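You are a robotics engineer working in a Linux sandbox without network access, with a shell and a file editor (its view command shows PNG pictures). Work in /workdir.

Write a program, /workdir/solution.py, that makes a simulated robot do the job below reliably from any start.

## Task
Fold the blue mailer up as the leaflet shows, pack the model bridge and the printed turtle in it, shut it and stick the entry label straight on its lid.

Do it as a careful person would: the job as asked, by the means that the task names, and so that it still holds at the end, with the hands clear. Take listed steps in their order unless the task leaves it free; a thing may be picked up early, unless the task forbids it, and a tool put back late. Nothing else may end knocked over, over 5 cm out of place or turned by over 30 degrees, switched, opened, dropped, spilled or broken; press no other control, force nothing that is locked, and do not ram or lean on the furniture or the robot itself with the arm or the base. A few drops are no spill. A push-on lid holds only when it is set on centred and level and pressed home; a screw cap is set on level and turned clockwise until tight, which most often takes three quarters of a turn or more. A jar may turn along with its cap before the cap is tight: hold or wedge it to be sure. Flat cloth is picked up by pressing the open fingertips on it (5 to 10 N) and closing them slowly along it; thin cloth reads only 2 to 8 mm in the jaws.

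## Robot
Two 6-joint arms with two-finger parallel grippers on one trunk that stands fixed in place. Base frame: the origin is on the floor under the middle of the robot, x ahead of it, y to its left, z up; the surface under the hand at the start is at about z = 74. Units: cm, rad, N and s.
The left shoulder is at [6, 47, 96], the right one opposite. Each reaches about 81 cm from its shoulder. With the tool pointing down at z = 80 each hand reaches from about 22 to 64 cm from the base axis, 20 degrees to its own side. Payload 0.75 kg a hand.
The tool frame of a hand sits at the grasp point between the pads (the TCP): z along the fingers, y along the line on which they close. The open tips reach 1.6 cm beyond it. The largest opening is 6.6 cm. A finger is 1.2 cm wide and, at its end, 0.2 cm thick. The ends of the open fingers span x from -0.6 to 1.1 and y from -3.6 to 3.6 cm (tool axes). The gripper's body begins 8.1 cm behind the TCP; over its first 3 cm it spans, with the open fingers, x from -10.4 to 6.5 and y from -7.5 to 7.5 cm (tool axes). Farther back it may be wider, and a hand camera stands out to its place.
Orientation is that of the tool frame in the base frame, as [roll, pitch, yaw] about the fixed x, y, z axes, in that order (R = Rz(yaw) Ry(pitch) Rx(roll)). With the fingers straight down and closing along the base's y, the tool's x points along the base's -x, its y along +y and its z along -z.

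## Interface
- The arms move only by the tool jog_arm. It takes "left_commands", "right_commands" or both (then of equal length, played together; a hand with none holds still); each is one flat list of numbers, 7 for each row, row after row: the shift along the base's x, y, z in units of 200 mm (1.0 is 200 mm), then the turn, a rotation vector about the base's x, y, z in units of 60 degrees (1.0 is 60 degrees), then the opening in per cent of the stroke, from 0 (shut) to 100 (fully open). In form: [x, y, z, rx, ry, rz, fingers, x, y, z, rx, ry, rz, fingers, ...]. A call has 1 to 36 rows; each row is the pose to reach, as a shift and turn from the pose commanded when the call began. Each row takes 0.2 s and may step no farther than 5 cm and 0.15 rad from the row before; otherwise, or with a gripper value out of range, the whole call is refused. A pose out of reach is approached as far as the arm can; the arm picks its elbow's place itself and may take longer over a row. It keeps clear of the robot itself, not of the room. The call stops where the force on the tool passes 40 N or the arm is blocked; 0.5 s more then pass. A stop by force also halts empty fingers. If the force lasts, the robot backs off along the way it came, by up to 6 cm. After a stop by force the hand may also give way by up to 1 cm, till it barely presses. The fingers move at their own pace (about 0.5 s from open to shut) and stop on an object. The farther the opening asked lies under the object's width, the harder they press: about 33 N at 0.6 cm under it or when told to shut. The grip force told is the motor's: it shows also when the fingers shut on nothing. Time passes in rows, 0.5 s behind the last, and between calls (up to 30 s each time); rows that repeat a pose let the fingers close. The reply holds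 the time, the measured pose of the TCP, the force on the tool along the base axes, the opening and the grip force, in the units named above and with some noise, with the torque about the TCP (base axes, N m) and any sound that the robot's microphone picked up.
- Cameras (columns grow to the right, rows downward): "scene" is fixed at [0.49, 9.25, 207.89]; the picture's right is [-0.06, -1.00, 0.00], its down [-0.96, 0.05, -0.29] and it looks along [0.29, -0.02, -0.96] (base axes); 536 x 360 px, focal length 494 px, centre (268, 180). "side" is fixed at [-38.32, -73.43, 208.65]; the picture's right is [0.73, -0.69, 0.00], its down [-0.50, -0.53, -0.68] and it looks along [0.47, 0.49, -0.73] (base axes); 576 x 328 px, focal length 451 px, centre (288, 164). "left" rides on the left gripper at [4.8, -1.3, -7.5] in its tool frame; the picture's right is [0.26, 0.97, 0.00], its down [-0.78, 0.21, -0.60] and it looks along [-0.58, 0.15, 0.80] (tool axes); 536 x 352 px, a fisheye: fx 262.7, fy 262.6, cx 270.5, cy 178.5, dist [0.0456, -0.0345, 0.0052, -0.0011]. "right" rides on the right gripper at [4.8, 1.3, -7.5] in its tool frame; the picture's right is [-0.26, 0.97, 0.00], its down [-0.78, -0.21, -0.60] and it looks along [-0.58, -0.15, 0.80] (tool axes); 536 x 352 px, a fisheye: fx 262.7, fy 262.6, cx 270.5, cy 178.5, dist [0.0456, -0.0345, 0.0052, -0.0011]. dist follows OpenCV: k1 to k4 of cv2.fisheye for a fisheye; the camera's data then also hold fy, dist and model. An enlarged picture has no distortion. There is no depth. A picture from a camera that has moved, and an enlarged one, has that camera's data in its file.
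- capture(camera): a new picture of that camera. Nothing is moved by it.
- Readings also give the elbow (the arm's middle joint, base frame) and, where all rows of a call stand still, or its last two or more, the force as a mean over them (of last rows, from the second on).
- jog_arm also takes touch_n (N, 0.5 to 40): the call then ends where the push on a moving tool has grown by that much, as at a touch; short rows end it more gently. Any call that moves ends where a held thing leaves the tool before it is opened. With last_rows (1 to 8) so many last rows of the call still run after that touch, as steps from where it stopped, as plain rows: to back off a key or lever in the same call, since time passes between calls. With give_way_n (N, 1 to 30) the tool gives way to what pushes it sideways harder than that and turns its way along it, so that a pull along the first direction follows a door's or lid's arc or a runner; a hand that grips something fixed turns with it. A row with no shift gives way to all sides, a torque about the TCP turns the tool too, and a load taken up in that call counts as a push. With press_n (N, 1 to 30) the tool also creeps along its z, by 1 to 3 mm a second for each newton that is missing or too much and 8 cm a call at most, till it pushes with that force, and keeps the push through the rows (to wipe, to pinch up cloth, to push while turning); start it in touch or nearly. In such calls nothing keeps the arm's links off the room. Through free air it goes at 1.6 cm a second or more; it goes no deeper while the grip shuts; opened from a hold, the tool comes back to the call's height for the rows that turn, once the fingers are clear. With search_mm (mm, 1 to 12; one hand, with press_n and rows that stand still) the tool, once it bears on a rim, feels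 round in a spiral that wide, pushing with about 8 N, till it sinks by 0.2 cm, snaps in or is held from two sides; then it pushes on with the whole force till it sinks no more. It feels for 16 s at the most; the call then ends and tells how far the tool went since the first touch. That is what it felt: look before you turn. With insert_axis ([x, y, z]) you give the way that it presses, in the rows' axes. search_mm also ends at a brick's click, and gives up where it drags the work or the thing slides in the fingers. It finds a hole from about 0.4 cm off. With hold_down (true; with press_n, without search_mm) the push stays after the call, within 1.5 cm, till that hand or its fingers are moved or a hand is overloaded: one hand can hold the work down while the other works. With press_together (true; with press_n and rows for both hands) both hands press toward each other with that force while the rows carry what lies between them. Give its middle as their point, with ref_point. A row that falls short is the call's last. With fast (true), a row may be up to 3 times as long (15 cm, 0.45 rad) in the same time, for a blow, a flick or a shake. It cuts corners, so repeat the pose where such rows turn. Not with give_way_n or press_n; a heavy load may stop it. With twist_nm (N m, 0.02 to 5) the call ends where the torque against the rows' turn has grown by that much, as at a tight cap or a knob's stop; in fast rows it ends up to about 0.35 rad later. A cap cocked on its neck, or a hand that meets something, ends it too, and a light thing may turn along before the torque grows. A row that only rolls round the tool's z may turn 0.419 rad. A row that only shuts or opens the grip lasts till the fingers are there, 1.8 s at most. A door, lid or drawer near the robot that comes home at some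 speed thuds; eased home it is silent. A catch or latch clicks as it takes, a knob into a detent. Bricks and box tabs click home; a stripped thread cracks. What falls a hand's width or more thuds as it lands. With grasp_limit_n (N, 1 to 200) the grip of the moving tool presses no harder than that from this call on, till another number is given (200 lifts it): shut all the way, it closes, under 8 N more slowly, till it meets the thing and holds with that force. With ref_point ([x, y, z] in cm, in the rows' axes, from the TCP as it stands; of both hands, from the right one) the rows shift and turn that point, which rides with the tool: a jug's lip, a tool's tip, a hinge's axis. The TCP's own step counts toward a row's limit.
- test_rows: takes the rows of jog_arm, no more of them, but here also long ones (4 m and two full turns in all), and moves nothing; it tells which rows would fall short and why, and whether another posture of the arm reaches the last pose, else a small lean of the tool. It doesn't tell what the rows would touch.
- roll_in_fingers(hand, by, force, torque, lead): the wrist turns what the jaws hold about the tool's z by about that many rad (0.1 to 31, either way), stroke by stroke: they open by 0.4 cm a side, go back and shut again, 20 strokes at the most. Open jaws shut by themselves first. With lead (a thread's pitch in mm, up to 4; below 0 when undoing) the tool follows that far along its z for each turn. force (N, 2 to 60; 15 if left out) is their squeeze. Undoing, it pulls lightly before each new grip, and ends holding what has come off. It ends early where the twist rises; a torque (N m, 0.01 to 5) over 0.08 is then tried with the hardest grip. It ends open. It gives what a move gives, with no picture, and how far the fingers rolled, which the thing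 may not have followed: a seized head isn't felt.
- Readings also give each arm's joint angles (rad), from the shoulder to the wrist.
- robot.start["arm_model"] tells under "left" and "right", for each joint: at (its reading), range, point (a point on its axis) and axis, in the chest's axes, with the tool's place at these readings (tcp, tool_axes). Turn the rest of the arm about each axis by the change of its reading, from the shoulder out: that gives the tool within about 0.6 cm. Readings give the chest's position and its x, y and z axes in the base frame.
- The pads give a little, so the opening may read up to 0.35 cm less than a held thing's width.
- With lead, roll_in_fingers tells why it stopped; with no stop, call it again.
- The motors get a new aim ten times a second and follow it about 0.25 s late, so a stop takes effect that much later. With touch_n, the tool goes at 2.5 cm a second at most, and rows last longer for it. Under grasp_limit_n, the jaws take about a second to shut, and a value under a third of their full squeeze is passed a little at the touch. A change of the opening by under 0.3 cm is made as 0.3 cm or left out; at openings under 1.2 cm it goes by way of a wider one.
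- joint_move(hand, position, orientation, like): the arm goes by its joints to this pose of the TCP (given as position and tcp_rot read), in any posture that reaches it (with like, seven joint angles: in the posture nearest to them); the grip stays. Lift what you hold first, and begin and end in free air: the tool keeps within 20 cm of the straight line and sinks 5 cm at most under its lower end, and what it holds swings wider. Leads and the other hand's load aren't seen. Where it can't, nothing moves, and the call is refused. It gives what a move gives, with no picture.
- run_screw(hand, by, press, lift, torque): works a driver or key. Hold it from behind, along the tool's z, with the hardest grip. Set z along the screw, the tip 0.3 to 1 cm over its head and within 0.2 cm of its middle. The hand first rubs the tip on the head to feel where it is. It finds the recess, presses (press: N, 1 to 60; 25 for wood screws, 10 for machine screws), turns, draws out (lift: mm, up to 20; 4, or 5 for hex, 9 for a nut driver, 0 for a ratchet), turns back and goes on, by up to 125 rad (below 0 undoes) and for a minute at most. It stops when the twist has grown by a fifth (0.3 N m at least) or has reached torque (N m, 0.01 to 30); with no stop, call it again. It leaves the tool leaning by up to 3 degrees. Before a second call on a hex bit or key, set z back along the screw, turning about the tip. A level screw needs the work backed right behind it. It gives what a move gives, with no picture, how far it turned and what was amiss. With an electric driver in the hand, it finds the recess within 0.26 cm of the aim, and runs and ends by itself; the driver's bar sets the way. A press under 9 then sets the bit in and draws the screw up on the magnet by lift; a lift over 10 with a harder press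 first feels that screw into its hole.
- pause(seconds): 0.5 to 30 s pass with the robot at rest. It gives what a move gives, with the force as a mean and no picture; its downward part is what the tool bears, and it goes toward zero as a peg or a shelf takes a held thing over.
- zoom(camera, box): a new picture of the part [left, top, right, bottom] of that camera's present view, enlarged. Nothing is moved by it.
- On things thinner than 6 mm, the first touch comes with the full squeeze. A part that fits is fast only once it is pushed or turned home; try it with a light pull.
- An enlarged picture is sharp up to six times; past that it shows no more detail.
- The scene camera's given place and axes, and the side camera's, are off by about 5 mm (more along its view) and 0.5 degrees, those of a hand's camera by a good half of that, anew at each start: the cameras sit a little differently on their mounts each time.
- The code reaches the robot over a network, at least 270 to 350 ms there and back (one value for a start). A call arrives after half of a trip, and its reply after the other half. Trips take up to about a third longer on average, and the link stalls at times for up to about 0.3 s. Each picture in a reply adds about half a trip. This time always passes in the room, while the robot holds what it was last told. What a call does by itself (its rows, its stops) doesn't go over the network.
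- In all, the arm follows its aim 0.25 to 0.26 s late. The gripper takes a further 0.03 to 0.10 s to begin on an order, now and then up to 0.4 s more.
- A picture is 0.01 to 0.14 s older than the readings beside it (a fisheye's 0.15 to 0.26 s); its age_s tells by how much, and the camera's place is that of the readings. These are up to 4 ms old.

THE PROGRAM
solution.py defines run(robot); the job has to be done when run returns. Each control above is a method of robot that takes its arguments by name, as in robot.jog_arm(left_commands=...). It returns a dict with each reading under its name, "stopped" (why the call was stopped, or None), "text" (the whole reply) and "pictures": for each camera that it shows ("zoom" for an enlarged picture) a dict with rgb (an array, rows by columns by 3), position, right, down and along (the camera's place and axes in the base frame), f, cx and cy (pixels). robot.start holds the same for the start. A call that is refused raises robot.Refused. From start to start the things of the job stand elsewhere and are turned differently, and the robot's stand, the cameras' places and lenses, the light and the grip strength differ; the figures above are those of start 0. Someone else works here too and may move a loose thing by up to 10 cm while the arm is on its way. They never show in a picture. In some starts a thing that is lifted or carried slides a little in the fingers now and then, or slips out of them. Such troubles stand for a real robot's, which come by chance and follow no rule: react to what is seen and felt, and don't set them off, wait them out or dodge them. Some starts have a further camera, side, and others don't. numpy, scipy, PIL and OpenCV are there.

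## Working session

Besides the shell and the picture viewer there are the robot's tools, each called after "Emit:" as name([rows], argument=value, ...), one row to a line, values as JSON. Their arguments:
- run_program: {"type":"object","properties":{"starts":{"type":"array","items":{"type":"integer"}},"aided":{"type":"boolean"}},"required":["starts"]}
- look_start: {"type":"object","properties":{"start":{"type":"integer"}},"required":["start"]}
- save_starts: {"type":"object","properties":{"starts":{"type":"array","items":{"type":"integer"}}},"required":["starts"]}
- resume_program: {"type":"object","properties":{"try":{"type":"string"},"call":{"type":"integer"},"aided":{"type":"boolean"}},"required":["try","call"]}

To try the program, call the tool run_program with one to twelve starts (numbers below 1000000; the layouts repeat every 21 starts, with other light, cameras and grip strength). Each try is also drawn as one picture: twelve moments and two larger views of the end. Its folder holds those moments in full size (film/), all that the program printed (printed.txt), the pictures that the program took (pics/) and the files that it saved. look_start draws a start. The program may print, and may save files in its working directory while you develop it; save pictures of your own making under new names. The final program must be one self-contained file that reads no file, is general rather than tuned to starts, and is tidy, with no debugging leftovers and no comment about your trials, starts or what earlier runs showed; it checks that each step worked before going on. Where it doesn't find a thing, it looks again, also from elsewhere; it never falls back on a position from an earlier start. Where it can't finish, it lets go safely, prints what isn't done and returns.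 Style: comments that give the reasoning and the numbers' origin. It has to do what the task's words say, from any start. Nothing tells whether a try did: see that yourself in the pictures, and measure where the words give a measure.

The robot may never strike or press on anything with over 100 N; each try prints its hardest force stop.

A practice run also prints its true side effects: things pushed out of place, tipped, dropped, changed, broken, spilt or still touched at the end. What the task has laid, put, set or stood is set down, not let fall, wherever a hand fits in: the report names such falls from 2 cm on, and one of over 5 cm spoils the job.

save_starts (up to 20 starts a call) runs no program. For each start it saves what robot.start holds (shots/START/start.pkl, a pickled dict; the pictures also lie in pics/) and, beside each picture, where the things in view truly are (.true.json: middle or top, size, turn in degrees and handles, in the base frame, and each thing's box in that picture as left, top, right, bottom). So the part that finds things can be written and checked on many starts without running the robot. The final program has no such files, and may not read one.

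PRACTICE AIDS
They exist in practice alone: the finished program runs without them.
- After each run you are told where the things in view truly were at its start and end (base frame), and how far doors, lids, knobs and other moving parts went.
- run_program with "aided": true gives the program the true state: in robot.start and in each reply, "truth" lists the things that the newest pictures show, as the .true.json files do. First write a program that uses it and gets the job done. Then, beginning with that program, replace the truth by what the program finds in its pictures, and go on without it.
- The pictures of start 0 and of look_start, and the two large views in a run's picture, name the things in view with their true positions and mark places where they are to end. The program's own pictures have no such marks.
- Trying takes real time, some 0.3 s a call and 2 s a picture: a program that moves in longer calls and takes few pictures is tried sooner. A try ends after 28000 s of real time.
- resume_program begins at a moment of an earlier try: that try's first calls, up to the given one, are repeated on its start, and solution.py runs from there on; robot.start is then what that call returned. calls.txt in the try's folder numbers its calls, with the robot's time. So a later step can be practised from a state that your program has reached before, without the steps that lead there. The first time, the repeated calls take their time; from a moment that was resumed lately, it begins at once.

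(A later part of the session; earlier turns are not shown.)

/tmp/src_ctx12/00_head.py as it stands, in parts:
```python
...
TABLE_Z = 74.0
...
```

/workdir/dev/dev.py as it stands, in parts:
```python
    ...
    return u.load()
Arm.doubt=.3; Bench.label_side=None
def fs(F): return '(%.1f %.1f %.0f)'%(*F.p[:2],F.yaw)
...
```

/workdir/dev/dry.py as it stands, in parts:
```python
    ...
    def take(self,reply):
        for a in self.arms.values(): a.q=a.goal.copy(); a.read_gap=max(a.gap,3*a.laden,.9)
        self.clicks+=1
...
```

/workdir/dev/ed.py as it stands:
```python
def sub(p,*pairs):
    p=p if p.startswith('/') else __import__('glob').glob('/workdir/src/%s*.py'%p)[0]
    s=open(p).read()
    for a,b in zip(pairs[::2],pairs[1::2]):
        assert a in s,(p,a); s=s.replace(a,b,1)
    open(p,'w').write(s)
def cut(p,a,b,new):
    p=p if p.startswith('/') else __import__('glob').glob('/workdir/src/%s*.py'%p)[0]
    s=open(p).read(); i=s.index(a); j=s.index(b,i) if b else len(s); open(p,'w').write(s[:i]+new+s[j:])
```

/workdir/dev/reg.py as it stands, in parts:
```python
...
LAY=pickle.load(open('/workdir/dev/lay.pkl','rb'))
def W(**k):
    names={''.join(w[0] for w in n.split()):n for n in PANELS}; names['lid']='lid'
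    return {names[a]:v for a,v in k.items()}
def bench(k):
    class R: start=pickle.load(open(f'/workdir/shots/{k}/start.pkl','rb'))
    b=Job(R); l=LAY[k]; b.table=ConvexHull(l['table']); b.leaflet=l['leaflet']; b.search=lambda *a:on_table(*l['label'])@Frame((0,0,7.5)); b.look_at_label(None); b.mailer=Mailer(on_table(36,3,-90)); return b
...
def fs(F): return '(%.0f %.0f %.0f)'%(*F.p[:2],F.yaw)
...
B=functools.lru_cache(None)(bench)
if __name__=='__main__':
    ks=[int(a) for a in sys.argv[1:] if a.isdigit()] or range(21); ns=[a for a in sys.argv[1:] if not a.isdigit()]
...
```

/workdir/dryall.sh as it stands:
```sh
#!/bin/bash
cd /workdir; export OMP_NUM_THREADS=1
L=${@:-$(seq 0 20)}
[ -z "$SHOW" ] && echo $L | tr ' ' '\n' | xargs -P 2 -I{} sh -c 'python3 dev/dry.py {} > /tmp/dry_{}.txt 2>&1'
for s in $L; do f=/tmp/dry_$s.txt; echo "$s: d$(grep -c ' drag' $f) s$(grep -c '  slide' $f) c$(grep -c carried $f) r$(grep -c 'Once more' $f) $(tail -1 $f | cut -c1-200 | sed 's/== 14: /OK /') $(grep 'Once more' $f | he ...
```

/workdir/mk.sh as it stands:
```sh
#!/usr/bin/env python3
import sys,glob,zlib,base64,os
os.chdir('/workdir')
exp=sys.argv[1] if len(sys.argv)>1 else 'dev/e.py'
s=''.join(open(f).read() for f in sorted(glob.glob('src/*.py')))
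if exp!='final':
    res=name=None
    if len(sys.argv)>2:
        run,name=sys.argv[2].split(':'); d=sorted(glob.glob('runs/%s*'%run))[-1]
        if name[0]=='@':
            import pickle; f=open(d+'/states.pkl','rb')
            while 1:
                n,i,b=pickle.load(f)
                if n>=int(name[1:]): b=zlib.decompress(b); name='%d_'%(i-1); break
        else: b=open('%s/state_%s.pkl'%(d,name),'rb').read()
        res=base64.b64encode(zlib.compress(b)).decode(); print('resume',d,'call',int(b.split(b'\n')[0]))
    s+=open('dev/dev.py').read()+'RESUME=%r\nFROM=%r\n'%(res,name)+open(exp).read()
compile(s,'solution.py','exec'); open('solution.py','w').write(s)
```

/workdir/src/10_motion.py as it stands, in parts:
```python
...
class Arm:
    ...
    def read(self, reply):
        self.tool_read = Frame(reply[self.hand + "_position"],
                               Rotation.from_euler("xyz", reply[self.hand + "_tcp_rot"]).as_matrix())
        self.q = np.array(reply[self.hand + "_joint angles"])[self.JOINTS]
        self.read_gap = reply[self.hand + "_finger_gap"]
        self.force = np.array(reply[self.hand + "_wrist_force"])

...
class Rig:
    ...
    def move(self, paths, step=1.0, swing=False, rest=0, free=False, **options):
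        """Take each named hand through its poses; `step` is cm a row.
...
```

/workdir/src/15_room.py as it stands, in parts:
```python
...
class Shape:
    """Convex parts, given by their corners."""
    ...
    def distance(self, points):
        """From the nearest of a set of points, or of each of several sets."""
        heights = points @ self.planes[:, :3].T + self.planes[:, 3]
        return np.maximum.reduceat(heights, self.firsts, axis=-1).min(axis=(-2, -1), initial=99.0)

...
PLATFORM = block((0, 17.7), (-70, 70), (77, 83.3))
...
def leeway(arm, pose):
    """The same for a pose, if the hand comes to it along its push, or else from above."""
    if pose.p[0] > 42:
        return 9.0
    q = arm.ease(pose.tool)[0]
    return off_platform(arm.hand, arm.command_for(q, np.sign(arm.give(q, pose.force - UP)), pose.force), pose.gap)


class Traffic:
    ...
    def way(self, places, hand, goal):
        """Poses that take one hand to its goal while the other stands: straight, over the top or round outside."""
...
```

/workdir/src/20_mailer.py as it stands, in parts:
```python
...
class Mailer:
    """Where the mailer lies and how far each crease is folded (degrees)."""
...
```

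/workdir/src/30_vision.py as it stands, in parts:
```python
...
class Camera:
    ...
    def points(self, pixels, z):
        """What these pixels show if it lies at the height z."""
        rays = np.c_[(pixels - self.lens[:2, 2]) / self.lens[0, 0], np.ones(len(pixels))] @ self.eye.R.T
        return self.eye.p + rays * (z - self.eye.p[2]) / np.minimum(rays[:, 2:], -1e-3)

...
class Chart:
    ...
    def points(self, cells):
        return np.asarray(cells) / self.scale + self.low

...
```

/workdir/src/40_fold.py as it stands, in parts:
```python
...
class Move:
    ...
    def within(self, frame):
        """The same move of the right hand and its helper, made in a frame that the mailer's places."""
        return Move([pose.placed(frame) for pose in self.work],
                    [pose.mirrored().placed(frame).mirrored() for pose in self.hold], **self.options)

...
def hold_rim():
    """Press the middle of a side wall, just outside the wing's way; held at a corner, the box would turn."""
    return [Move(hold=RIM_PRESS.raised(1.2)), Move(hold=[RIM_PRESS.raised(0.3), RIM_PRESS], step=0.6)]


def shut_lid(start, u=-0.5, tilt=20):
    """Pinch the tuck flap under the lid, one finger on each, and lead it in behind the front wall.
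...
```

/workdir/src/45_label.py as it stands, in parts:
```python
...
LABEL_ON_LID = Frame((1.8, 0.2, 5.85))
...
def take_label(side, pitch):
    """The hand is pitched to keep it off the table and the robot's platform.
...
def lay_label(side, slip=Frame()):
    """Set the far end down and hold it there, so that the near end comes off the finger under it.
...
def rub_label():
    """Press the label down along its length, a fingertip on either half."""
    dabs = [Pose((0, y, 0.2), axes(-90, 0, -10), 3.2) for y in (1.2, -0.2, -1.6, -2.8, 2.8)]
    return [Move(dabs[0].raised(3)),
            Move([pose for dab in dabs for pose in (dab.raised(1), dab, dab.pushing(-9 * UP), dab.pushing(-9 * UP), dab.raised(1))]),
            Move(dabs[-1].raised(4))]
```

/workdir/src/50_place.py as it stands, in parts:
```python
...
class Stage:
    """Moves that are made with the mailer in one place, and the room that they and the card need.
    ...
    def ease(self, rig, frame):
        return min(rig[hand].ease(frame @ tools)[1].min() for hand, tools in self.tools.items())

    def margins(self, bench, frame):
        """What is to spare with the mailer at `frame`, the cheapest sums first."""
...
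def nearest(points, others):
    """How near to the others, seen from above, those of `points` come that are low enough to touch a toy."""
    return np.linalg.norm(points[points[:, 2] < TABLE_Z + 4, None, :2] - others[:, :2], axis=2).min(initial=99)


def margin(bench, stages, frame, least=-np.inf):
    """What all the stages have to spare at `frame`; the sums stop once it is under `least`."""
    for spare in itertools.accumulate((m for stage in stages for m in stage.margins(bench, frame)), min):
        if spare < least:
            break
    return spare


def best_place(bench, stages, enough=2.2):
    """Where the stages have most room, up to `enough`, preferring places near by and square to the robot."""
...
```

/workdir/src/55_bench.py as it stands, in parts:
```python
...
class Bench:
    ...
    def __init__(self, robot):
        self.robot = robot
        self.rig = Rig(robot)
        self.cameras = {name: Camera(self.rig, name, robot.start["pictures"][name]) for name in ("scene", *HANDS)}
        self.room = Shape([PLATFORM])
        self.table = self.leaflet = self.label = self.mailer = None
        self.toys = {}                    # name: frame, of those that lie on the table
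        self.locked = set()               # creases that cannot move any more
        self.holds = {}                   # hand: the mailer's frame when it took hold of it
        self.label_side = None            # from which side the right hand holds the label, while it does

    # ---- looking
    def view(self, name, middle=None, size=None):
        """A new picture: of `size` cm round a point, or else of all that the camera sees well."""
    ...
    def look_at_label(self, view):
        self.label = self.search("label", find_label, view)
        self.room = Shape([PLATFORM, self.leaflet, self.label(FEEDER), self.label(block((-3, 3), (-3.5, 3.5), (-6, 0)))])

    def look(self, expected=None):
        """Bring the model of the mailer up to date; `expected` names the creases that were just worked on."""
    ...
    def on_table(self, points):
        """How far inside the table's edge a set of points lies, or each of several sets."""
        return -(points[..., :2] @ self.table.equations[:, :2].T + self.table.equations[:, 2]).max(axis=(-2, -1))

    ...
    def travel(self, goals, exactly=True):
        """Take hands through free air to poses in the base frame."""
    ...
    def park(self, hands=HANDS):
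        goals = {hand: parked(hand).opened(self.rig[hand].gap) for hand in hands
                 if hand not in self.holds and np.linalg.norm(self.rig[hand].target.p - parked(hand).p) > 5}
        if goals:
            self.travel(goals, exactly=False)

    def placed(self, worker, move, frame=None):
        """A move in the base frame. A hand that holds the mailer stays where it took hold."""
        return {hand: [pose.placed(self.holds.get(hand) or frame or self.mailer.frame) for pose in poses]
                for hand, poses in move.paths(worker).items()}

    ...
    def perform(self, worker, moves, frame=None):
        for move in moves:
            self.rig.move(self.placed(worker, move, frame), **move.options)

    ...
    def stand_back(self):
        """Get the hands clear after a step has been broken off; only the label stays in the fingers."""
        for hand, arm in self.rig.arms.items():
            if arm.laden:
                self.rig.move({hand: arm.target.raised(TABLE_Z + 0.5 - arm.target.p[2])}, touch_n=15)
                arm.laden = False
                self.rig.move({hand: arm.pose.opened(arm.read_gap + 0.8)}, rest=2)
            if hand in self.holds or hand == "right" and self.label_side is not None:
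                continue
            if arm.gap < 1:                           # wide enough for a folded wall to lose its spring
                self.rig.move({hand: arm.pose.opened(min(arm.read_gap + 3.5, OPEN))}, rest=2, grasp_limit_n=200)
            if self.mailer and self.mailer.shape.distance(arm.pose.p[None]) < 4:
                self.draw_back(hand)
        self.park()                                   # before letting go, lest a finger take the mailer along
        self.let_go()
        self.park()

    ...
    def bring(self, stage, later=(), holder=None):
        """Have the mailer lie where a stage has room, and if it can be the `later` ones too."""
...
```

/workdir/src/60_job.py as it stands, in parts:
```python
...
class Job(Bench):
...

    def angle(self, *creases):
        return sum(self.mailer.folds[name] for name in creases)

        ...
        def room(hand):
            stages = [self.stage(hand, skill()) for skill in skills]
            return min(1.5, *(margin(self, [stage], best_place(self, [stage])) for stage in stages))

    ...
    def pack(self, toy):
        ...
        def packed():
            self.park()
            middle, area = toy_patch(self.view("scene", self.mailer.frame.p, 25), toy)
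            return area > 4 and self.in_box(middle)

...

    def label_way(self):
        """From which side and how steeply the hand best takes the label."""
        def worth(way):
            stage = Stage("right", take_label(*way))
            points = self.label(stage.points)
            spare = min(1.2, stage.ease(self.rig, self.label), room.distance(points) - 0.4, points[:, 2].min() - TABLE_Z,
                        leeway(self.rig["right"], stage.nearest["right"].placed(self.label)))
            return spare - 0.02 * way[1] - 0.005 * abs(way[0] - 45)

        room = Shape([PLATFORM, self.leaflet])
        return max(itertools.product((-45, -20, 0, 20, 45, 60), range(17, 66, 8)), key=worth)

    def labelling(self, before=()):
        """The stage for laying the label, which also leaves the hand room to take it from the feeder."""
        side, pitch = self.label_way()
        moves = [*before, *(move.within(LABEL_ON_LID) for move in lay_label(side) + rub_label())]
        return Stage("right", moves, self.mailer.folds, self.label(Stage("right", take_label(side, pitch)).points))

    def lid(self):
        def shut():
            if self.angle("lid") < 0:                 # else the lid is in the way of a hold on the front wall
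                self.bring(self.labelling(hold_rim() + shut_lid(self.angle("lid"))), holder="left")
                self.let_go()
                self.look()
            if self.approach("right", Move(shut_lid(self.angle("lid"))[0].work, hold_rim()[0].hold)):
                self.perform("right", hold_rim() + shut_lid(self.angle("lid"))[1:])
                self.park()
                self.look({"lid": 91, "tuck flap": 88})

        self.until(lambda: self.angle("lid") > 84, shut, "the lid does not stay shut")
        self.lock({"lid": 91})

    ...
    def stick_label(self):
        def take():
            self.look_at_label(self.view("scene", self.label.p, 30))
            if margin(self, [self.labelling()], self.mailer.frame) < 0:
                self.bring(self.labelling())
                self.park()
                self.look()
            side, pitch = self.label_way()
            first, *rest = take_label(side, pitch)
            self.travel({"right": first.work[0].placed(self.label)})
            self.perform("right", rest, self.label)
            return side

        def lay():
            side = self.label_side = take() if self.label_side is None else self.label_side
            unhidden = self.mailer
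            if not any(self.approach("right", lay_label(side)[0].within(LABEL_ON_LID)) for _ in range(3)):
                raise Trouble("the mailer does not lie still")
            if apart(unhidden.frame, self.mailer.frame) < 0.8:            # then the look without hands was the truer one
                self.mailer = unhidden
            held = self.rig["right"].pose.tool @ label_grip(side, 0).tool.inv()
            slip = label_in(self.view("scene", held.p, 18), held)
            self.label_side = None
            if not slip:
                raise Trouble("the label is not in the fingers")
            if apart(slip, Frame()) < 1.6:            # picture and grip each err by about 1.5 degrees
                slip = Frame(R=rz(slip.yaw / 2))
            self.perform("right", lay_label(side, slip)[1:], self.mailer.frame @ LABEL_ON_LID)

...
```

```bash
cd /workdir && cat > /tmp/a5.py <<'E'
import sys; ks=[int(a) for a in sys.argv[1:]]; sys.argv=sys.argv[:1]
exec(open('/workdir/dev/reg.py').read().replace("__name__=='__main__'","False"))
for k in ks:
    b=bench(k); b.mailer=Mailer(on_table(40,0,-90),{**BOX,**W(llw=90,rlw=90,tf=55)}); room = Shape([PLATFORM, b.leaflet]); print(k,LAY[k]['label'])
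    def spare(way):
        stage = Stage("right", take_label(*way)); points = b.label(stage.points)
        return min(1.2, stage.ease(b.rig, b.label), room.distance(points) - 0.4, points[:, 2].min() - TABLE_Z, leeway(b.rig["right"], stage.nearest["right"].placed(b.label)))
    for side in(-45,-20,0,20,45,60):
        s=np.array([spare((side,p)) for p in range(17,66,8)]); p=17+8*np.argmax(s-.02*np.arange(17,66,8))
        b.label_way=lambda:(side,p); st=b.labelling(hold_rim()+shut_lid(-55)); F=best_place(b,[st]); print('  ',side,s,p,fs(F),np.array(list(st.margins(b,F)))[1:])
E
OMP_NUM_THREADS=1 python3 /tmp/a5.py 3 14 7
```

```text
3 (37.4, -26.1, -115.0)
   -45 [1.2 1.2 1.2 1.2 1.2 1.2 1.2] 17 (35 -2 -80) [-0.5 -0.5 -0.4  7.9 -0.1]
   -20 [0.5 0.6 0.9 1.2 1.2 1.2 1.2] 41 (39 -3 -95) [ 1.5  1.4  3.8 16.7  2. ]
   0 [-1.1 -1.   0.3  1.2  1.2  1.2  1.2] 41 (40 -2 -100) [ 1.4  1.3  6.8 19.1  1.8]
   20 [-1.7 -1.7 -0.3  0.6  1.2  1.2  1.2] 49 (39 -4 -90) [ 1.3  1.3  7.1 15.3  1.8]
   45 [-1.8 -1.8 -1.1 -0.2 -0.  -1.4 -0.6] 49 (38 0 -100) [ 1.9  1.7 12.7 17.1  1.8]
   60 [-2.5 -1.4 -1.2 -1.3 -1.1 -0.3  1.2] 65 (34 -4 -85) [0.9 1.8 8.8 8.6 1.7]
14 (35.6, -25.5, -111.0)
   -45 [0.7 1.2 1.2 1.2 1.2 1.2 1.2] 25 (40 -6 -90) [-0.6  3.5 -0.7 16.3  4.2]
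   -20 [-1.7 -1.4 -0.2  1.1  1.2  1.2  1.2] 41 (39 -3 -95) [ 1.5  1.4  3.8 16.7  2. ]
   0 [-3.4 -1.8 -0.7  1.2  1.2  1.2  1.2] 41 (40 -2 -100) [ 1.4  1.3  6.8 19.1  1.8]
   20 [-3.5 -2.6 -1.3  0.5  1.2  1.2  1.2] 49 (39 -4 -90) [ 1.3  1.3  7.6 15.3  1.8]
   45 [-3.2 -2.8 -1.8 -0.9 -0.6 -1.  -0.9] 49 (38 0 -100) [ 1.9  1.7 13.3 17.1  1.8]
   60 [-2.6 -2.9 -2.  -1.5 -1.2  0.2  1.2] 65 (39 -3 -90) [ 0.7  0.7 10.6 15.3  3.9]
7 (31.0, -26.4, -70.0)
   -45 [-3.  -3.5 -3.4 -2.8 -1.9 -0.8 -0.1] 65 (36 -6 -85) [ 0.7  0.8  4.3 10.6  1.2]
   -20 [-3.5 -3.5 -2.8 -1.7 -0.9 -0.1  1.2] 65 (39 -3 -95) [ 1.5  1.4  8.  16.7  2. ]
   0 [-3.4 -3.4 -2.  -1.2 -0.2  1.1  1.2] 57 (40 -2 -100) [ 1.4  1.3 10.7 19.1  1.8]
   20 [-3.5 -2.9 -1.8 -1.2  0.5  0.1  1.2] 65 (39 -4 -90) [ 1.4  1.3 11.4 15.3  1.8]
   45 [-3.2 -2.9 -1.6 -0.6  0.3  1.2 -1.4] 57 (38 0 -100) [ 1.9  1.7 17.6 17.1  1.8]
   60 [-1.  -1.4 -1.5 -0.8  0.   1.1 -0.1] 57 (41 2 -110) [ 0.9  1.1 19.6  9.   1.4]
```

```bash
cd /workdir && cat > /tmp/p3.py <<'E'
exec(open('/workdir/dev/ed.py').read())
sub('55','''        self.label_side = None            # from which side the right hand holds the label, while it does
''','''        self.label_held = False           # by the right hand
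''','hand == "right" and self.label_side is not None','hand == "right" and self.label_held')
sub('60','''    def angle(self, *creases):''','''    label_way = None                      # from which side and how steeply the hand takes the label

    def angle(self, *creases):''')
cut('60','    def label_way(self):','    def lid(self):','''    def plan_label(self):
        """Choose the way to take the label; one that the box has already been placed for is not changed lightly."""
        def worth(way):
            stage = Stage("right", take_label(*way))
            points = self.label(stage.points)
            spare = min(1.2, stage.ease(self.rig, self.label), room.distance(points) - 0.4, points[:, 2].min() - TABLE_Z,
                        leeway(self.rig["right"], stage.nearest["right"].placed(self.label)))
            return spare - 0.02 * way[1] - 0.005 * abs(way[0] - 45) + 0.3 * (way == self.label_way)

        self.look_at_label(self.view("scene", self.label.p, 30))
        room = Shape([PLATFORM, self.leaflet])
        self.label_way = max(itertools.product((-20, 0, 20, 45, 60), range(17, 66, 8)), key=worth)

    def labelling(self, before=()):
        """The stage for laying the label, which also leaves the hand room to take it from the feeder."""
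        moves = [*before, *(move.within(LABEL_ON_LID) for move in lay_label(self.label_way[0]) + rub_label())]
        return Stage("right", moves, self.mailer.folds, self.label(Stage("right", take_label(*self.label_way)).points))

''')
sub('60','''                self.bring(self.labelling(hold_rim()''','''                self.park()
                self.plan_label()
                self.bring(self.labelling(hold_rim()''')
cut('60','        def take():','            unhidden = self.mailer','''        def take():
            self.plan_label()
            if margin(self, [self.labelling()], self.mailer.frame) < 0:
                self.bring(self.labelling())
                self.park()
                self.look()
            first, *rest = take_label(*self.label_way)
            self.travel({"right": first.work[0].placed(self.label)})
            self.perform("right", rest, self.label)
            self.label_held = True

        def lay():
            if not self.label_held:
                take()
            side = self.label_way[0]
''')
sub('60','            self.label_side = None\n','            self.label_held = False\n')
E
python3 /tmp/p3.py; sed -i 's/Bench.label_side=None/Bench.label_held=False/' dev/dev.py; ./mk.sh;  ./dryall.sh 3 14
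```

```text
3: d3 s9 c3 r0 OK call 536, 1094 s sim, 53 real 
14: d2 s8 c3 r0 OK call 529, 1109 s sim, 50 real 
```

Emit:
run_program(starts=[41,42,43,45,46,47,48,50,51,53,55,56], aided=true)

```text
start 41: the program ran to its end; ended at 1242 s after 521 calls; force stops 0; side effects: none; picture: runs/102_start41/film.png
truly, at the start (base frame, cm): blue mailer middle [32.6, -7.4, 74.1], turned -93.0 degrees; model bridge middle [28.2, 28.3, 74.9], turned 95.0 degrees; blue mailer inside top [33.0, -7.4, 74.3], turned -93.0 degrees; printed turtle middle [58.2, 18.2, 74.8], turned 46.0 degrees; entry label middle [48.5, -33.5, 81.5], turned -55.0 degrees; blue mailer left inner wall middle [33.5, 10.6, 74.1], turned to -0.0 degrees (shut 90.0, open 0.0); blue mailer left wall top middle [33.4, 7.5, 74.1], turned to -0.0 degrees (shut 90.0, open 0.0); blue mailer left outer wall middle [33.2, 4.3, 74.1], turned to -0.0 degrees (shut 90.0, open 0.0); blue mailer left back ear middle [40.5, 2.7, 74.1], turned to 0.0 degrees (shut 90.0, open 0.0); blue mailer left lid wing middle [47.9, 1.6, 74.1], turned to 0.0 degrees (shut 90.0, open 0.0); blue mailer left front ear middle [25.8, 3.5, 74.1], turned to -0.0 degrees (shut 90.0, open 0.0); blue mailer right outer wall middle [32.0, -19.1, 74.1], turned to -0.0 degrees (shut 90.0, open 0.0); blue mailer back wall middle [40.1, -7.8, 74.1], turned to -0.0 degrees (shut 90.0, open 0.0); blue mailer front wall middle [25.1, -7.0, 74.1], turned to 0.0 degrees (shut 90.0, open 0.0); blue mailer right back ear middle [39.4, -18.3, 74.1], turned to 0.0 degrees (shut 90.0, open 0.0); blue mailer right front ear middle [24.7, -17.5, 74.1], turned to -0.0 degrees (shut 90.0, open 0.0)
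truly, at the end (base frame, cm): blue mailer middle [39.4, -1.3, 74.1], turned -102.0 degrees; model bridge middle [39.8, 1.6, 75.2], turned -103.0 degrees; blue mailer inside top [39.8, -1.4, 74.3], turned -102.0 degrees; printed turtle middle [38.8, -4.9, 75.1], turned -13.0 degrees; entry label middle [39.1, -3.0, 79.8], turned -102.0 degrees; label feeder middle [52.5, -30.7, 77.7], turned -55.0 degrees
truly, parts that move: blue mailer left inner wall turns from 90 (shut) to 0 (open) degrees: -0 at the start, -0 to 110.1 on the way, 84.9 at the end; blue mailer left wall top turns from 90 (shut) to 0 (open) degrees: -0 at the start, -0.1 to 98 on the way, 94.3 at the end; blue mailer left outer wall turns from 90 (shut) to 0 (open) degrees: -0 at the start, -0 to 90.4 on the way, 89.5 at the end; blue mailer left back ear turns from 90 (shut) to 0 (open) degrees: 0 at the start, -78.4 to 157 on the way, 89.4 at the end; blue mailer left lid wing turns from 90 (shut) to 0 (open) degrees: 0 at the start, 0 to 151.7 on the way, 88.9 at the end; blue mailer left front ear turns from 90 (shut) to 0 (open) degrees: -0 at the start, -24.5 to 159.3 on the way, 89.4 at the end; blue mailer right outer wall turns from 90 (shut) to 0 (open) degrees: -0 at the start, -0 to 90.5 on the way, 89.5 at the end; blue mailer back wall turns from 90 (shut) to 0 (open) degrees: -0 at the start, -0 to 160.9 on the way, 91.3 at the end

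start 42: the program ran to its end; ended at 1134 s after 507 calls; force stops 1, the hardest at 47 N; side effects: none; picture: runs/102_start42/film.png
truly, at the start (base frame, cm): blue mailer middle [30.5, 4.3, 74.1], turned -100.0 degrees; model bridge middle [44.1, 23.2, 74.9], turned -120.0 degrees; blue mailer inside top [30.9, 4.2, 74.3], turned -100.0 degrees; printed turtle middle [40.2, 38.0, 74.8], turned 129.0 degrees; entry label middle [48.7, -19.2, 81.5], turned -116.0 degrees; blue mailer right back ear middle [36.0, -7.3, 74.1], turned to 0.0 degrees (shut 90.0, open 0.0); blue mailer left inner wall middle [33.5, 22.0, 74.1], turned to -0.0 degrees (shut 90.0, open 0.0); blue mailer right outer wall middle [28.6, -7.2, 74.1], turned to -0.0 degrees (shut 90.0, open 0.0); blue mailer right wall top middle [28.0, -10.4, 74.1], turned to -0.0 degrees (shut 90.0, open 0.0); blue mailer right inner wall middle [27.5, -13.4, 74.1], turned to -0.0 degrees (shut 90.0, open 0.0); blue mailer left wall top middle [32.9, 19.0, 74.1], turned to -0.0 degrees (shut 90.0, open 0.0); blue mailer right lid wing middle [43.5, -7.8, 74.1], turned to 0.0 degrees (shut 90.0, open 0.0); blue mailer back wall middle [37.9, 3.1, 74.1], turned to -0.0 degrees (shut 90.0, open 0.0); blue mailer right front ear middle [21.5, -4.8, 74.1], turned to -0.0 degrees (shut 90.0, open 0.0); blue mailer left outer wall middle [32.4, 15.9, 74.1], turned to -0.0 degrees (shut 90.0, open 0.0); blue mailer lid middle [45.1, 1.9, 74.1], turned to -0.0 degrees (shut 90.0, open 0.0)
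truly, at the end (base frame, cm): blue mailer middle [38.2, -1.8, 74.1], turned -105.0 degrees; model bridge middle [38.9, 1.0, 75.2], turned 74.0 degrees; blue mailer inside top [38.6, -1.9, 74.3], turned -105.0 degrees; printed turtle middle [36.4, -4.9, 75.1], turned 164.0 degrees; entry label middle [37.5, -3.3, 79.8], turned -105.0 degrees; label feeder middle [53.0, -21.3, 77.7], turned -116.0 degrees; blue mailer right wall top middle [36.0, -10.0, 79.8], turned to 93.1 degrees (shut 90.0, open 0.0)
truly, parts that move: blue mailer right back ear turns from 90 (shut) to 0 (open) degrees: 0 at the start, -76.4 to 163.9 on the way, 89.4 at the end; blue mailer left inner wall turns from 90 (shut) to 0 (open) degrees: -0 at the start, -0 to 110 on the way, 84.8 at the end; blue mailer right outer wall turns from 90 (shut) to 0 (open) degrees: -0 at the start, -0 to 90.5 on the way, 89.5 at the end; blue mailer right wall top turns from 90 (shut) to 0 (open) degrees: -0 at the start, -0.2 to 94 on the way, 93.1 at the end; blue mailer right inner wall turns from 90 (shut) to 0 (open) degrees: -0 at the start, -0 to 111.3 on the way, 86.1 at the end; blue mailer left wall top turns from 90 (shut) to 0 (open) degrees: -0 at the start, -0.1 to 94.7 on the way, 94.4 at the end; blue mailer right lid wing turns from 90 (shut) to 0 (open) degrees: 0 at the start, -6.9 to 150.3 on the way, 89.3 at the end; blue mailer back wall turns from 90 (shut) to 0 (open) degrees: -0 at the start, -0 to 161 on the way, 91.3 at the end

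start 43: the program ran to its end; ended at 1018 s after 429 calls; force stops 0; side effects: none; picture: runs/102_start43/film.png
truly, at the start (base frame, cm): blue mailer middle [43.6, 2.9, 74.1], turned 15.0 degrees; model bridge middle [54.3, 33.3, 74.9], turned -18.0 degrees; blue mailer inside top [43.5, 3.3, 74.3], turned 15.0 degrees; printed turtle middle [37.1, 40.2, 74.8], turned -168.0 degrees; entry label middle [49.6, -11.8, 81.5], turned -110.0 degrees; blue mailer tuck flap middle [38.1, 24.1, 74.1], turned to -0.0 degrees (shut 90.0, open 0.0); blue mailer right lid wing middle [49.3, 19.7, 74.1], turned to 0.0 degrees (shut 90.0, open 0.0); blue mailer lid middle [39.9, 17.3, 74.1], turned to -0.0 degrees (shut 90.0, open 0.0); blue mailer left inner wall middle [26.2, -1.6, 74.1], turned to -0.0 degrees (shut 90.0, open 0.0); blue mailer left wall top middle [29.2, -0.8, 74.1], turned to -0.0 degrees (shut 90.0, open 0.0); blue mailer left outer wall middle [32.3, 0.0, 74.1], turned to -0.0 degrees (shut 90.0, open 0.0); blue mailer left front ear middle [35.3, -6.8, 74.1], turned to -0.0 degrees (shut 90.0, open 0.0); blue mailer right back ear middle [51.9, 12.7, 74.1], turned to 0.0 degrees (shut 90.0, open 0.0); blue mailer left back ear middle [31.6, 7.4, 74.1], turned to 0.0 degrees (shut 90.0, open 0.0); blue mailer left lid wing middle [30.5, 14.8, 74.1], turned to 0.0 degrees (shut 90.0, open 0.0); blue mailer back wall middle [41.7, 10.2, 74.1], turned to -0.0 degrees (shut 90.0, open 0.0)
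truly, at the end (base frame, cm): blue mailer middle [37.8, 8.8, 74.1], turned -90.0 degrees; model bridge middle [46.2, 46.0, 74.9], turned 0.0 degrees; blue mailer inside top [38.2, 8.8, 74.3], turned -90.0 degrees; printed turtle middle [37.5, 52.2, 74.8], turned 180.0 degrees; entry label middle [49.6, -11.8, 81.5], turned -110.0 degrees; blue mailer right inner wall middle [37.8, -0.7, 80.0], turned to 66.4 degrees (shut 90.0, open 0.0); blue mailer right wall top middle [37.8, -3.5, 79.0], turned to 46.5 degrees (shut 90.0, open 0.0); blue mailer right lid wing middle [46.1, -0.9, 82.5], turned to 1.1 degrees (shut 90.0, open 0.0); blue mailer right back ear middle [40.5, 0.3, 76.9], turned to 89.4 degrees (shut 90.0, open 0.0); blue mailer right front ear middle [34.6, 0.2, 77.2], turned to 85.1 degrees (shut 90.0, open 0.0); blue mailer right outer wall middle [37.8, -1.8, 76.4], turned to 51.8 degrees (shut 90.0, open 0.0); blue mailer front wall middle [32.6, 8.9, 76.9], turned to 78.5 degrees (shut 90.0, open 0.0); blue mailer lid middle [46.2, 8.8, 82.4], turned to -54.3 degrees (shut 90.0, open 0.0); blue mailer back wall middle [42.5, 8.8, 77.0], turned to 89.5 degrees (shut 90.0, open 0.0); blue mailer left front ear middle [34.6, 17.5, 77.2], turned to 85.0 degrees (shut 90.0, open 0.0); blue mailer tuck flap middle [51.9, 8.8, 86.5], turned to 0.1 degrees (shut 90.0, open 0.0)
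truly, parts that move: blue mailer tuck flap turns from 90 (shut) to 0 (open) degrees: -0 at the start, -0.1 to 0.1 on the way, 0.1 at the end; blue mailer right lid wing turns from 90 (shut) to 0 (open) degrees: 0 at the start, 0 to 3.6 on the way, 1.1 at the end; blue mailer lid turns from 90 (shut) to 0 (open) degrees: -0 at the start, -98.1 to 9.5 on the way, -54.3 at the end; blue mailer left inner wall turns from 90 (shut) to 0 (open) degrees: -0 at the start, -0 to 0.2 on the way, 0 at the end; blue mailer left wall top turns from 90 (shut) to 0 (open) degrees: -0 at the start, -0.2 to 0.1 on the way, 0.1 at the end; blue mailer left outer wall turns from 90 (shut) to 0 (open) degrees: -0 at the start, -0 to 3.9 on the way, 0.8 at the end; blue mailer left front ear turns from 90 (shut) to 0 (open) degrees: -0 at the start, -8 to 156.7 on the way, 85 at the end; blue mailer right back ear turns from 90 (shut) to 0 (open) degrees: 0 at the start, -75.9 to 163.5 on the way, 89.4 at the end

start 45: the program ran to its end; ended at 1053 s after 464 calls; force stops 4, the hardest at 49 N; side effects: none; picture: runs/102_start45/film.png
truly, at the start (base frame, cm): blue mailer middle [35.5, 7.8, 74.1], turned -142.0 degrees; model bridge middle [29.6, 33.8, 74.9], turned -147.0 degrees; blue mailer inside top [35.7, 7.5, 74.3], turned -142.0 degrees; printed turtle middle [44.0, 40.8, 74.8], turned 110.0 degrees; entry label middle [37.4, -26.1, 81.5], turned -115.0 degrees; blue mailer left front ear middle [39.1, 20.1, 74.1], turned to -0.0 degrees (shut 90.0, open 0.0); blue mailer right outer wall middle [26.3, 0.5, 74.1], turned to -0.0 degrees (shut 90.0, open 0.0); blue mailer right back ear middle [31.8, -4.5, 74.1], turned to 0.0 degrees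 (shut 90.0, open 0.0); blue mailer right wall top middle [23.8, -1.5, 74.1], turned to -0.0 degrees (shut 90.0, open 0.0); blue mailer right inner wall middle [21.4, -3.4, 74.1], turned to -0.0 degrees (shut 90.0, open 0.0); blue mailer right front ear middle [22.7, 7.0, 74.1], turned to -0.0 degrees (shut 90.0, open 0.0); blue mailer right lid wing middle [37.0, -9.9, 74.1], turned to 0.0 degrees (shut 90.0, open 0.0); blue mailer front wall middle [30.8, 13.6, 74.1], turned to 0.0 degrees (shut 90.0, open 0.0); blue mailer back wall middle [40.1, 1.9, 74.1], turned to -0.0 degrees (shut 90.0, open 0.0); blue mailer left wall top middle [47.1, 17.0, 74.1], turned to -0.0 degrees (shut 90.0, open 0.0); blue mailer left inner wall middle [49.5, 19.0, 74.1], turned to -0.0 degrees (shut 90.0, open 0.0)
truly, at the end (base frame, cm): blue mailer middle [36.7, 6.5, 74.1], turned -98.0 degrees; model bridge middle [44.9, 50.4, 74.9], turned 0.0 degrees; blue mailer inside top [37.1, 6.5, 74.3], turned -98.0 degrees; printed turtle middle [44.0, 40.8, 74.8], turned 110.0 degrees; entry label middle [37.4, -26.1, 81.5], turned -115.0 degrees; blue mailer right inner wall middle [35.4, -3.0, 80.1], turned to 66.1 degrees (shut 90.0, open 0.0); blue mailer right wall top middle [35.0, -5.7, 79.0], turned to 46.0 degrees (shut 90.0, open 0.0); blue mailer right back ear middle [38.1, -2.3, 76.8], turned to 89.3 degrees (shut 90.0, open 0.0); blue mailer right lid wing middle [43.7, -4.3, 82.3], turned to -1.3 degrees (shut 90.0, open 0.0); blue mailer right front ear middle [32.4, -1.6, 77.1], turned to 85.2 degrees (shut 90.0, open 0.0); blue mailer right outer wall middle [35.2, -4.0, 76.4], turned to 51.7 degrees (shut 90.0, open 0.0); blue mailer front wall middle [31.7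, 7.2, 76.9], turned to 81.0 degrees (shut 90.0, open 0.0); blue mailer lid middle [45.0, 5.4, 82.3], turned to -56.6 degrees (shut 90.0, open 0.0); blue mailer back wall middle [41.3, 5.9, 77.0], turned to 90.0 degrees (shut 90.0, open 0.0); blue mailer left front ear middle [34.9, 15.5, 77.1], turned to 86.1 degrees (shut 90.0, open 0.0); blue mailer tuck flap middle [50.8, 4.5, 86.2], turned to 0.0 degrees (shut 90.0, open 0.0)
truly, parts that move: blue mailer left front ear turns from 90 (shut) to 0 (open) degrees: -0 at the start, -27.8 to 160.8 on the way, 86.1 at the end; blue mailer right outer wall turns from 90 (shut) to 0 (open) degrees: -0 at the start, -0 to 90.5 on the way, 51.7 at the end; blue mailer right back ear turns from 90 (shut) to 0 (open) degrees: 0 at the start, -76.9 to 156.3 on the way, 89.3 at the end; blue mailer right wall top turns from 90 (shut) to 0 (open) degrees: -0 at the start, -0.2 to 84.9 on the way, 46 at the end; blue mailer right inner wall turns from 90 (shut) to 0 (open) degrees: -0 at the start, -0 to 111 on the way, 66.1 at the end; blue mailer right front ear turns from 90 (shut) to 0 (open) degrees: -0 at the start, -27.8 to 154.8 on the way, 85.2 at the end; blue mailer right lid wing turns from 90 (shut) to 0 (open) degrees: 0 at the start, -1.5 to 4 on the way, -1.3 at the end; blue mailer front wall turns from 90 (shut) to 0 (open) degrees: 0 at the start, 0 to 148.5 on the way, 81 at the end

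start 46: the program ran to its end; ended at 1334 s after 616 calls; force stops 0; side effects: none; picture: runs/102_start46/film.png
truly, at the start (base frame, cm): blue mailer middle [45.4, 4.0, 74.1], turned 81.0 degrees; model bridge middle [53.3, 28.5, 74.9], turned 171.0 degrees; blue mailer inside top [45.1, 4.0, 74.3], turned 81.0 degrees; printed turtle middle [45.8, 39.2, 74.8], turned 91.0 degrees; entry label middle [47.4, -31.0, 81.5], turned -101.0 degrees; blue mailer left back ear middle [36.5, -5.2, 74.1], turned to 0.0 degrees (shut 90.0, open 0.0); blue mailer left lid wing middle [29.3, -3.3, 74.1], turned to 0.0 degrees (shut 90.0, open 0.0); blue mailer left outer wall middle [43.6, -7.6, 74.1], turned to -0.0 degrees (shut 90.0, open 0.0); blue mailer left wall top middle [43.1, -10.7, 74.1], turned to -0.0 degrees (shut 90.0, open 0.0); blue mailer back wall middle [38.0, 5.1, 74.1], turned to -0.0 degrees (shut 90.0, open 0.0); blue mailer left inner wall middle [42.6, -13.8, 74.1], turned to -0.0 degrees (shut 90.0, open 0.0); blue mailer lid middle [30.8, 6.3, 74.1], turned to -0.0 degrees (shut 90.0, open 0.0); blue mailer right lid wing middle [32.4, 15.9, 74.1], turned to 0.0 degrees (shut 90.0, open 0.0); blue mailer right back ear middle [39.9, 15.5, 74.1], turned to 0.0 degrees (shut 90.0, open 0.0); blue mailer left front ear middle [51.0, -7.6, 74.1], turned to -0.0 degrees (shut 90.0, open 0.0); blue mailer tuck flap middle [23.9, 7.4, 74.1], turned to -0.0 degrees (shut 90.0, open 0.0)
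truly, at the end (base frame, cm): blue mailer middle [40.9, -3.5, 74.1], turned -91.0 degrees; model bridge middle [40.7, -0.8, 75.2], turned 88.0 degrees; blue mailer inside top [41.3, -3.5, 74.3], turned -91.0 degrees; printed turtle middle [41.4, -7.1, 75.1], turned -2.0 degrees; entry label middle [41.0, -5.4, 79.8], turned -90.0 degrees; label feeder middle [52.1, -31.9, 77.7], turned -101.0 degrees; blue mailer right wall top middle [40.8, -12.0, 79.8], turned to 94.2 degrees (shut 90.0, open 0.0); blue mailer right front ear middle [38.1, -12.0, 76.9], turned to 89.4 degrees (shut 90.0, open 0.0); blue mailer right outer wall middle [40.8, -12.4, 77.0], turned to 89.5 degrees (shut 90.0, open 0.0)
truly, parts that move: blue mailer left back ear turns from 90 (shut) to 0 (open) degrees: 0 at the start, -77 to 155.6 on the way, 89.4 at the end; blue mailer left lid wing turns from 90 (shut) to 0 (open) degrees: 0 at the start, 0 to 151.4 on the way, 88.9 at the end; blue mailer left outer wall turns from 90 (shut) to 0 (open) degrees: -0 at the start, -0 to 90.5 on the way, 89.5 at the end; blue mailer left wall top turns from 90 (shut) to 0 (open) degrees: -0 at the start, -0.1 to 93.3 on the way, 93.1 at the end; blue mailer back wall turns from 90 (shut) to 0 (open) degrees: -0 at the start, -0 to 160.8 on the way, 91.3 at the end; blue mailer left inner wall turns from 90 (shut) to 0 (open) degrees: -0 at the start, -0 to 132.1 on the way, 86.2 at the end; blue mailer lid turns from 90 (shut) to 0 (open) degrees: -0 at the start, -97.8 to 91.5 on the way, 91.5 at the end; blue mailer right lid wing turns from 90 (shut) to 0 (open) degrees: 0 at the start, -7 to 153 on the way, 89.9 at the end

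start 47: the program ran to its end; ended at 1115 s after 470 calls; force stops 1, the hardest at 40 N; side effects: none; picture: runs/102_start47/film.png
truly, at the start (base frame, cm): blue mailer middle [38.4, 15.2, 74.1], turned 102.0 degrees; model bridge middle [47.6, 39.3, 74.9], turned 4.0 degrees; blue mailer inside top [38.0, 15.1, 74.3], turned 102.0 degrees; printed turtle middle [21.9, 32.7, 74.8], turned -99.0 degrees; entry label middle [43.3, -12.6, 81.5], turned -79.0 degrees; blue mailer left lid wing middle [25.8, 2.6, 74.1], turned to 0.0 degrees (shut 90.0, open 0.0); blue mailer left back ear middle [33.3, 3.4, 74.1], turned to 0.0 degrees (shut 90.0, open 0.0); blue mailer lid middle [23.8, 12.1, 74.1], turned to -0.0 degrees (shut 90.0, open 0.0); blue mailer left outer wall middle [40.7, 3.7, 74.1], turned to -0.0 degrees (shut 90.0, open 0.0); blue mailer left wall top middle [41.4, 0.6, 74.1], turned to -0.0 degrees (shut 90.0, open 0.0); blue mailer back wall middle [31.0, 13.6, 74.1], turned to -0.0 degrees (shut 90.0, open 0.0); blue mailer left inner wall middle [42.0, -2.4, 74.1], turned to -0.0 degrees (shut 90.0, open 0.0); blue mailer tuck flap middle [17.0, 10.7, 74.1], turned to -0.0 degrees (shut 90.0, open 0.0); label feeder middle [48.0, -11.6, 77.7], turned -79.0 degrees; blue mailer left front ear middle [47.7, 6.4, 74.1], turned to -0.0 degrees (shut 90.0, open 0.0); blue mailer right lid wing middle [21.9, 21.7, 74.1], turned to 0.0 degrees (shut 90.0, open 0.0)
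truly, at the end (base frame, cm): blue mailer middle [35.7, 9.4, 74.1], turned -126.0 degrees; model bridge middle [36.6, 49.7, 74.9], turned 1.0 degrees; blue mailer inside top [36.0, 9.1, 74.3], turned -126.0 degrees; printed turtle middle [47.4, 49.8, 74.8], turned -7.0 degrees; entry label middle [43.3, -12.6, 81.5], turned -79.0 degrees; blue mailer left front ear middle [38.5, 18.2, 77.0], turned to 79.5 degrees (shut 90.0, open 0.0); blue mailer left inner wall middle [46.2, 24.0, 74.2], turned to 0.1 degrees (shut 90.0, open 0.0); blue mailer left wall top middle [44.4, 21.4, 74.2], turned to 0.2 degrees (shut 90.0, open 0.0); blue mailer left outer wall middle [42.5, 18.9, 74.2], turned to 0.2 degrees (shut 90.0, open 0.0); blue mailer front wall middle [31.8, 12.2, 77.0], turned to 85.3 degrees (shut 90.0, open 0.0); blue mailer left back ear middle [43.0, 14.6, 77.0], turned to 89.7 degrees (shut 90.0, open 0.0)
truly, parts that move: blue mailer left lid wing turns from 90 (shut) to 0 (open) degrees: 0 at the start, 0 to 60.1 on the way, 22.9 at the end; blue mailer left back ear turns from 90 (shut) to 0 (open) degrees: 0 at the start, -78 to 153.9 on the way, 89.7 at the end; blue mailer lid turns from 90 (shut) to 0 (open) degrees: -0 at the start, -99.9 to 10.7 on the way, -56.6 at the end; blue mailer left outer wall turns from 90 (shut) to 0 (open) degrees: -0 at the start, -0 to 3.5 on the way, 0.2 at the end; blue mailer left wall top turns from 90 (shut) to 0 (open) degrees: -0 at the start, -0.2 to 0.2 on the way, 0.2 at the end; blue mailer back wall turns from 90 (shut) to 0 (open) degrees: -0 at the start, -0.1 to 160.8 on the way, 86.3 at the end; blue mailer left inner wall turns from 90 (shut) to 0 (open) degrees: -0 at the start, -0 to 0.2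 on the way, 0.1 at the end; blue mailer tuck flap turns from 90 (shut) to 0 (open) degrees: -0 at the start, -0 to 0.1 on the way, 0.1 at the end

start 48: the program ran to its end; ended at 1252 s after 541 calls; force stops 1, the hardest at 40 N; side effects: none; picture: runs/102_start48/film.png
truly, at the start (base frame, cm): blue mailer middle [24.8, 0.6, 74.1], turned -90.0 degrees; model bridge middle [27.5, 27.4, 74.9], turned -2.0 degrees; blue mailer inside top [25.2, 0.6, 74.3], turned -90.0 degrees; printed turtle middle [38.5, 21.4, 74.8], turned 166.0 degrees; entry label middle [38.9, -32.6, 81.5], turned -86.0 degrees; blue mailer left back ear middle [32.1, 11.1, 74.1], turned to 0.0 degrees (shut 90.0, open 0.0); blue mailer left wall top middle [24.7, 15.5, 74.1], turned to -0.0 degrees (shut 90.0, open 0.0); blue mailer left inner wall middle [24.7, 18.6, 74.1], turned to -0.0 degrees (shut 90.0, open 0.0); blue mailer left outer wall middle [24.7, 12.3, 74.1], turned to -0.0 degrees (shut 90.0, open 0.0); blue mailer right outer wall middle [24.8, -11.1, 74.1], turned to -0.0 degrees (shut 90.0, open 0.0); blue mailer right back ear middle [32.2, -9.9, 74.1], turned to 0.0 degrees (shut 90.0, open 0.0); blue mailer right wall top middle [24.9, -14.3, 74.1], turned to -0.0 degrees (shut 90.0, open 0.0); blue mailer left lid wing middle [39.5, 10.4, 74.1], turned to 0.0 degrees (shut 90.0, open 0.0); blue mailer back wall middle [32.3, 0.6, 74.1], turned to -0.0 degrees (shut 90.0, open 0.0); blue mailer right inner wall middle [24.9, -17.4, 74.1], turned to -0.0 degrees (shut 90.0, open 0.0); blue mailer right front ear middle [17.5, -10.0, 74.1], turned to -0.0 degrees (shut 90.0, open 0.0)
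truly, at the end (base frame, cm): blue mailer middle [39.4, -1.4, 74.1], turned -102.0 degrees; model bridge middle [39.7, 1.3, 75.2], turned 78.0 degrees; blue mailer inside top [39.8, -1.5, 74.3], turned -102.0 degrees; printed turtle middle [37.7, -4.7, 75.1], turned 167.0 degrees; entry label middle [38.8, -3.1, 79.8], turned -102.0 degrees; label feeder middle [43.7, -32.2, 77.7], turned -86.0 degrees; blue mailer right wall top middle [37.6, -9.8, 79.8], turned to 93.9 degrees (shut 90.0, open 0.0)
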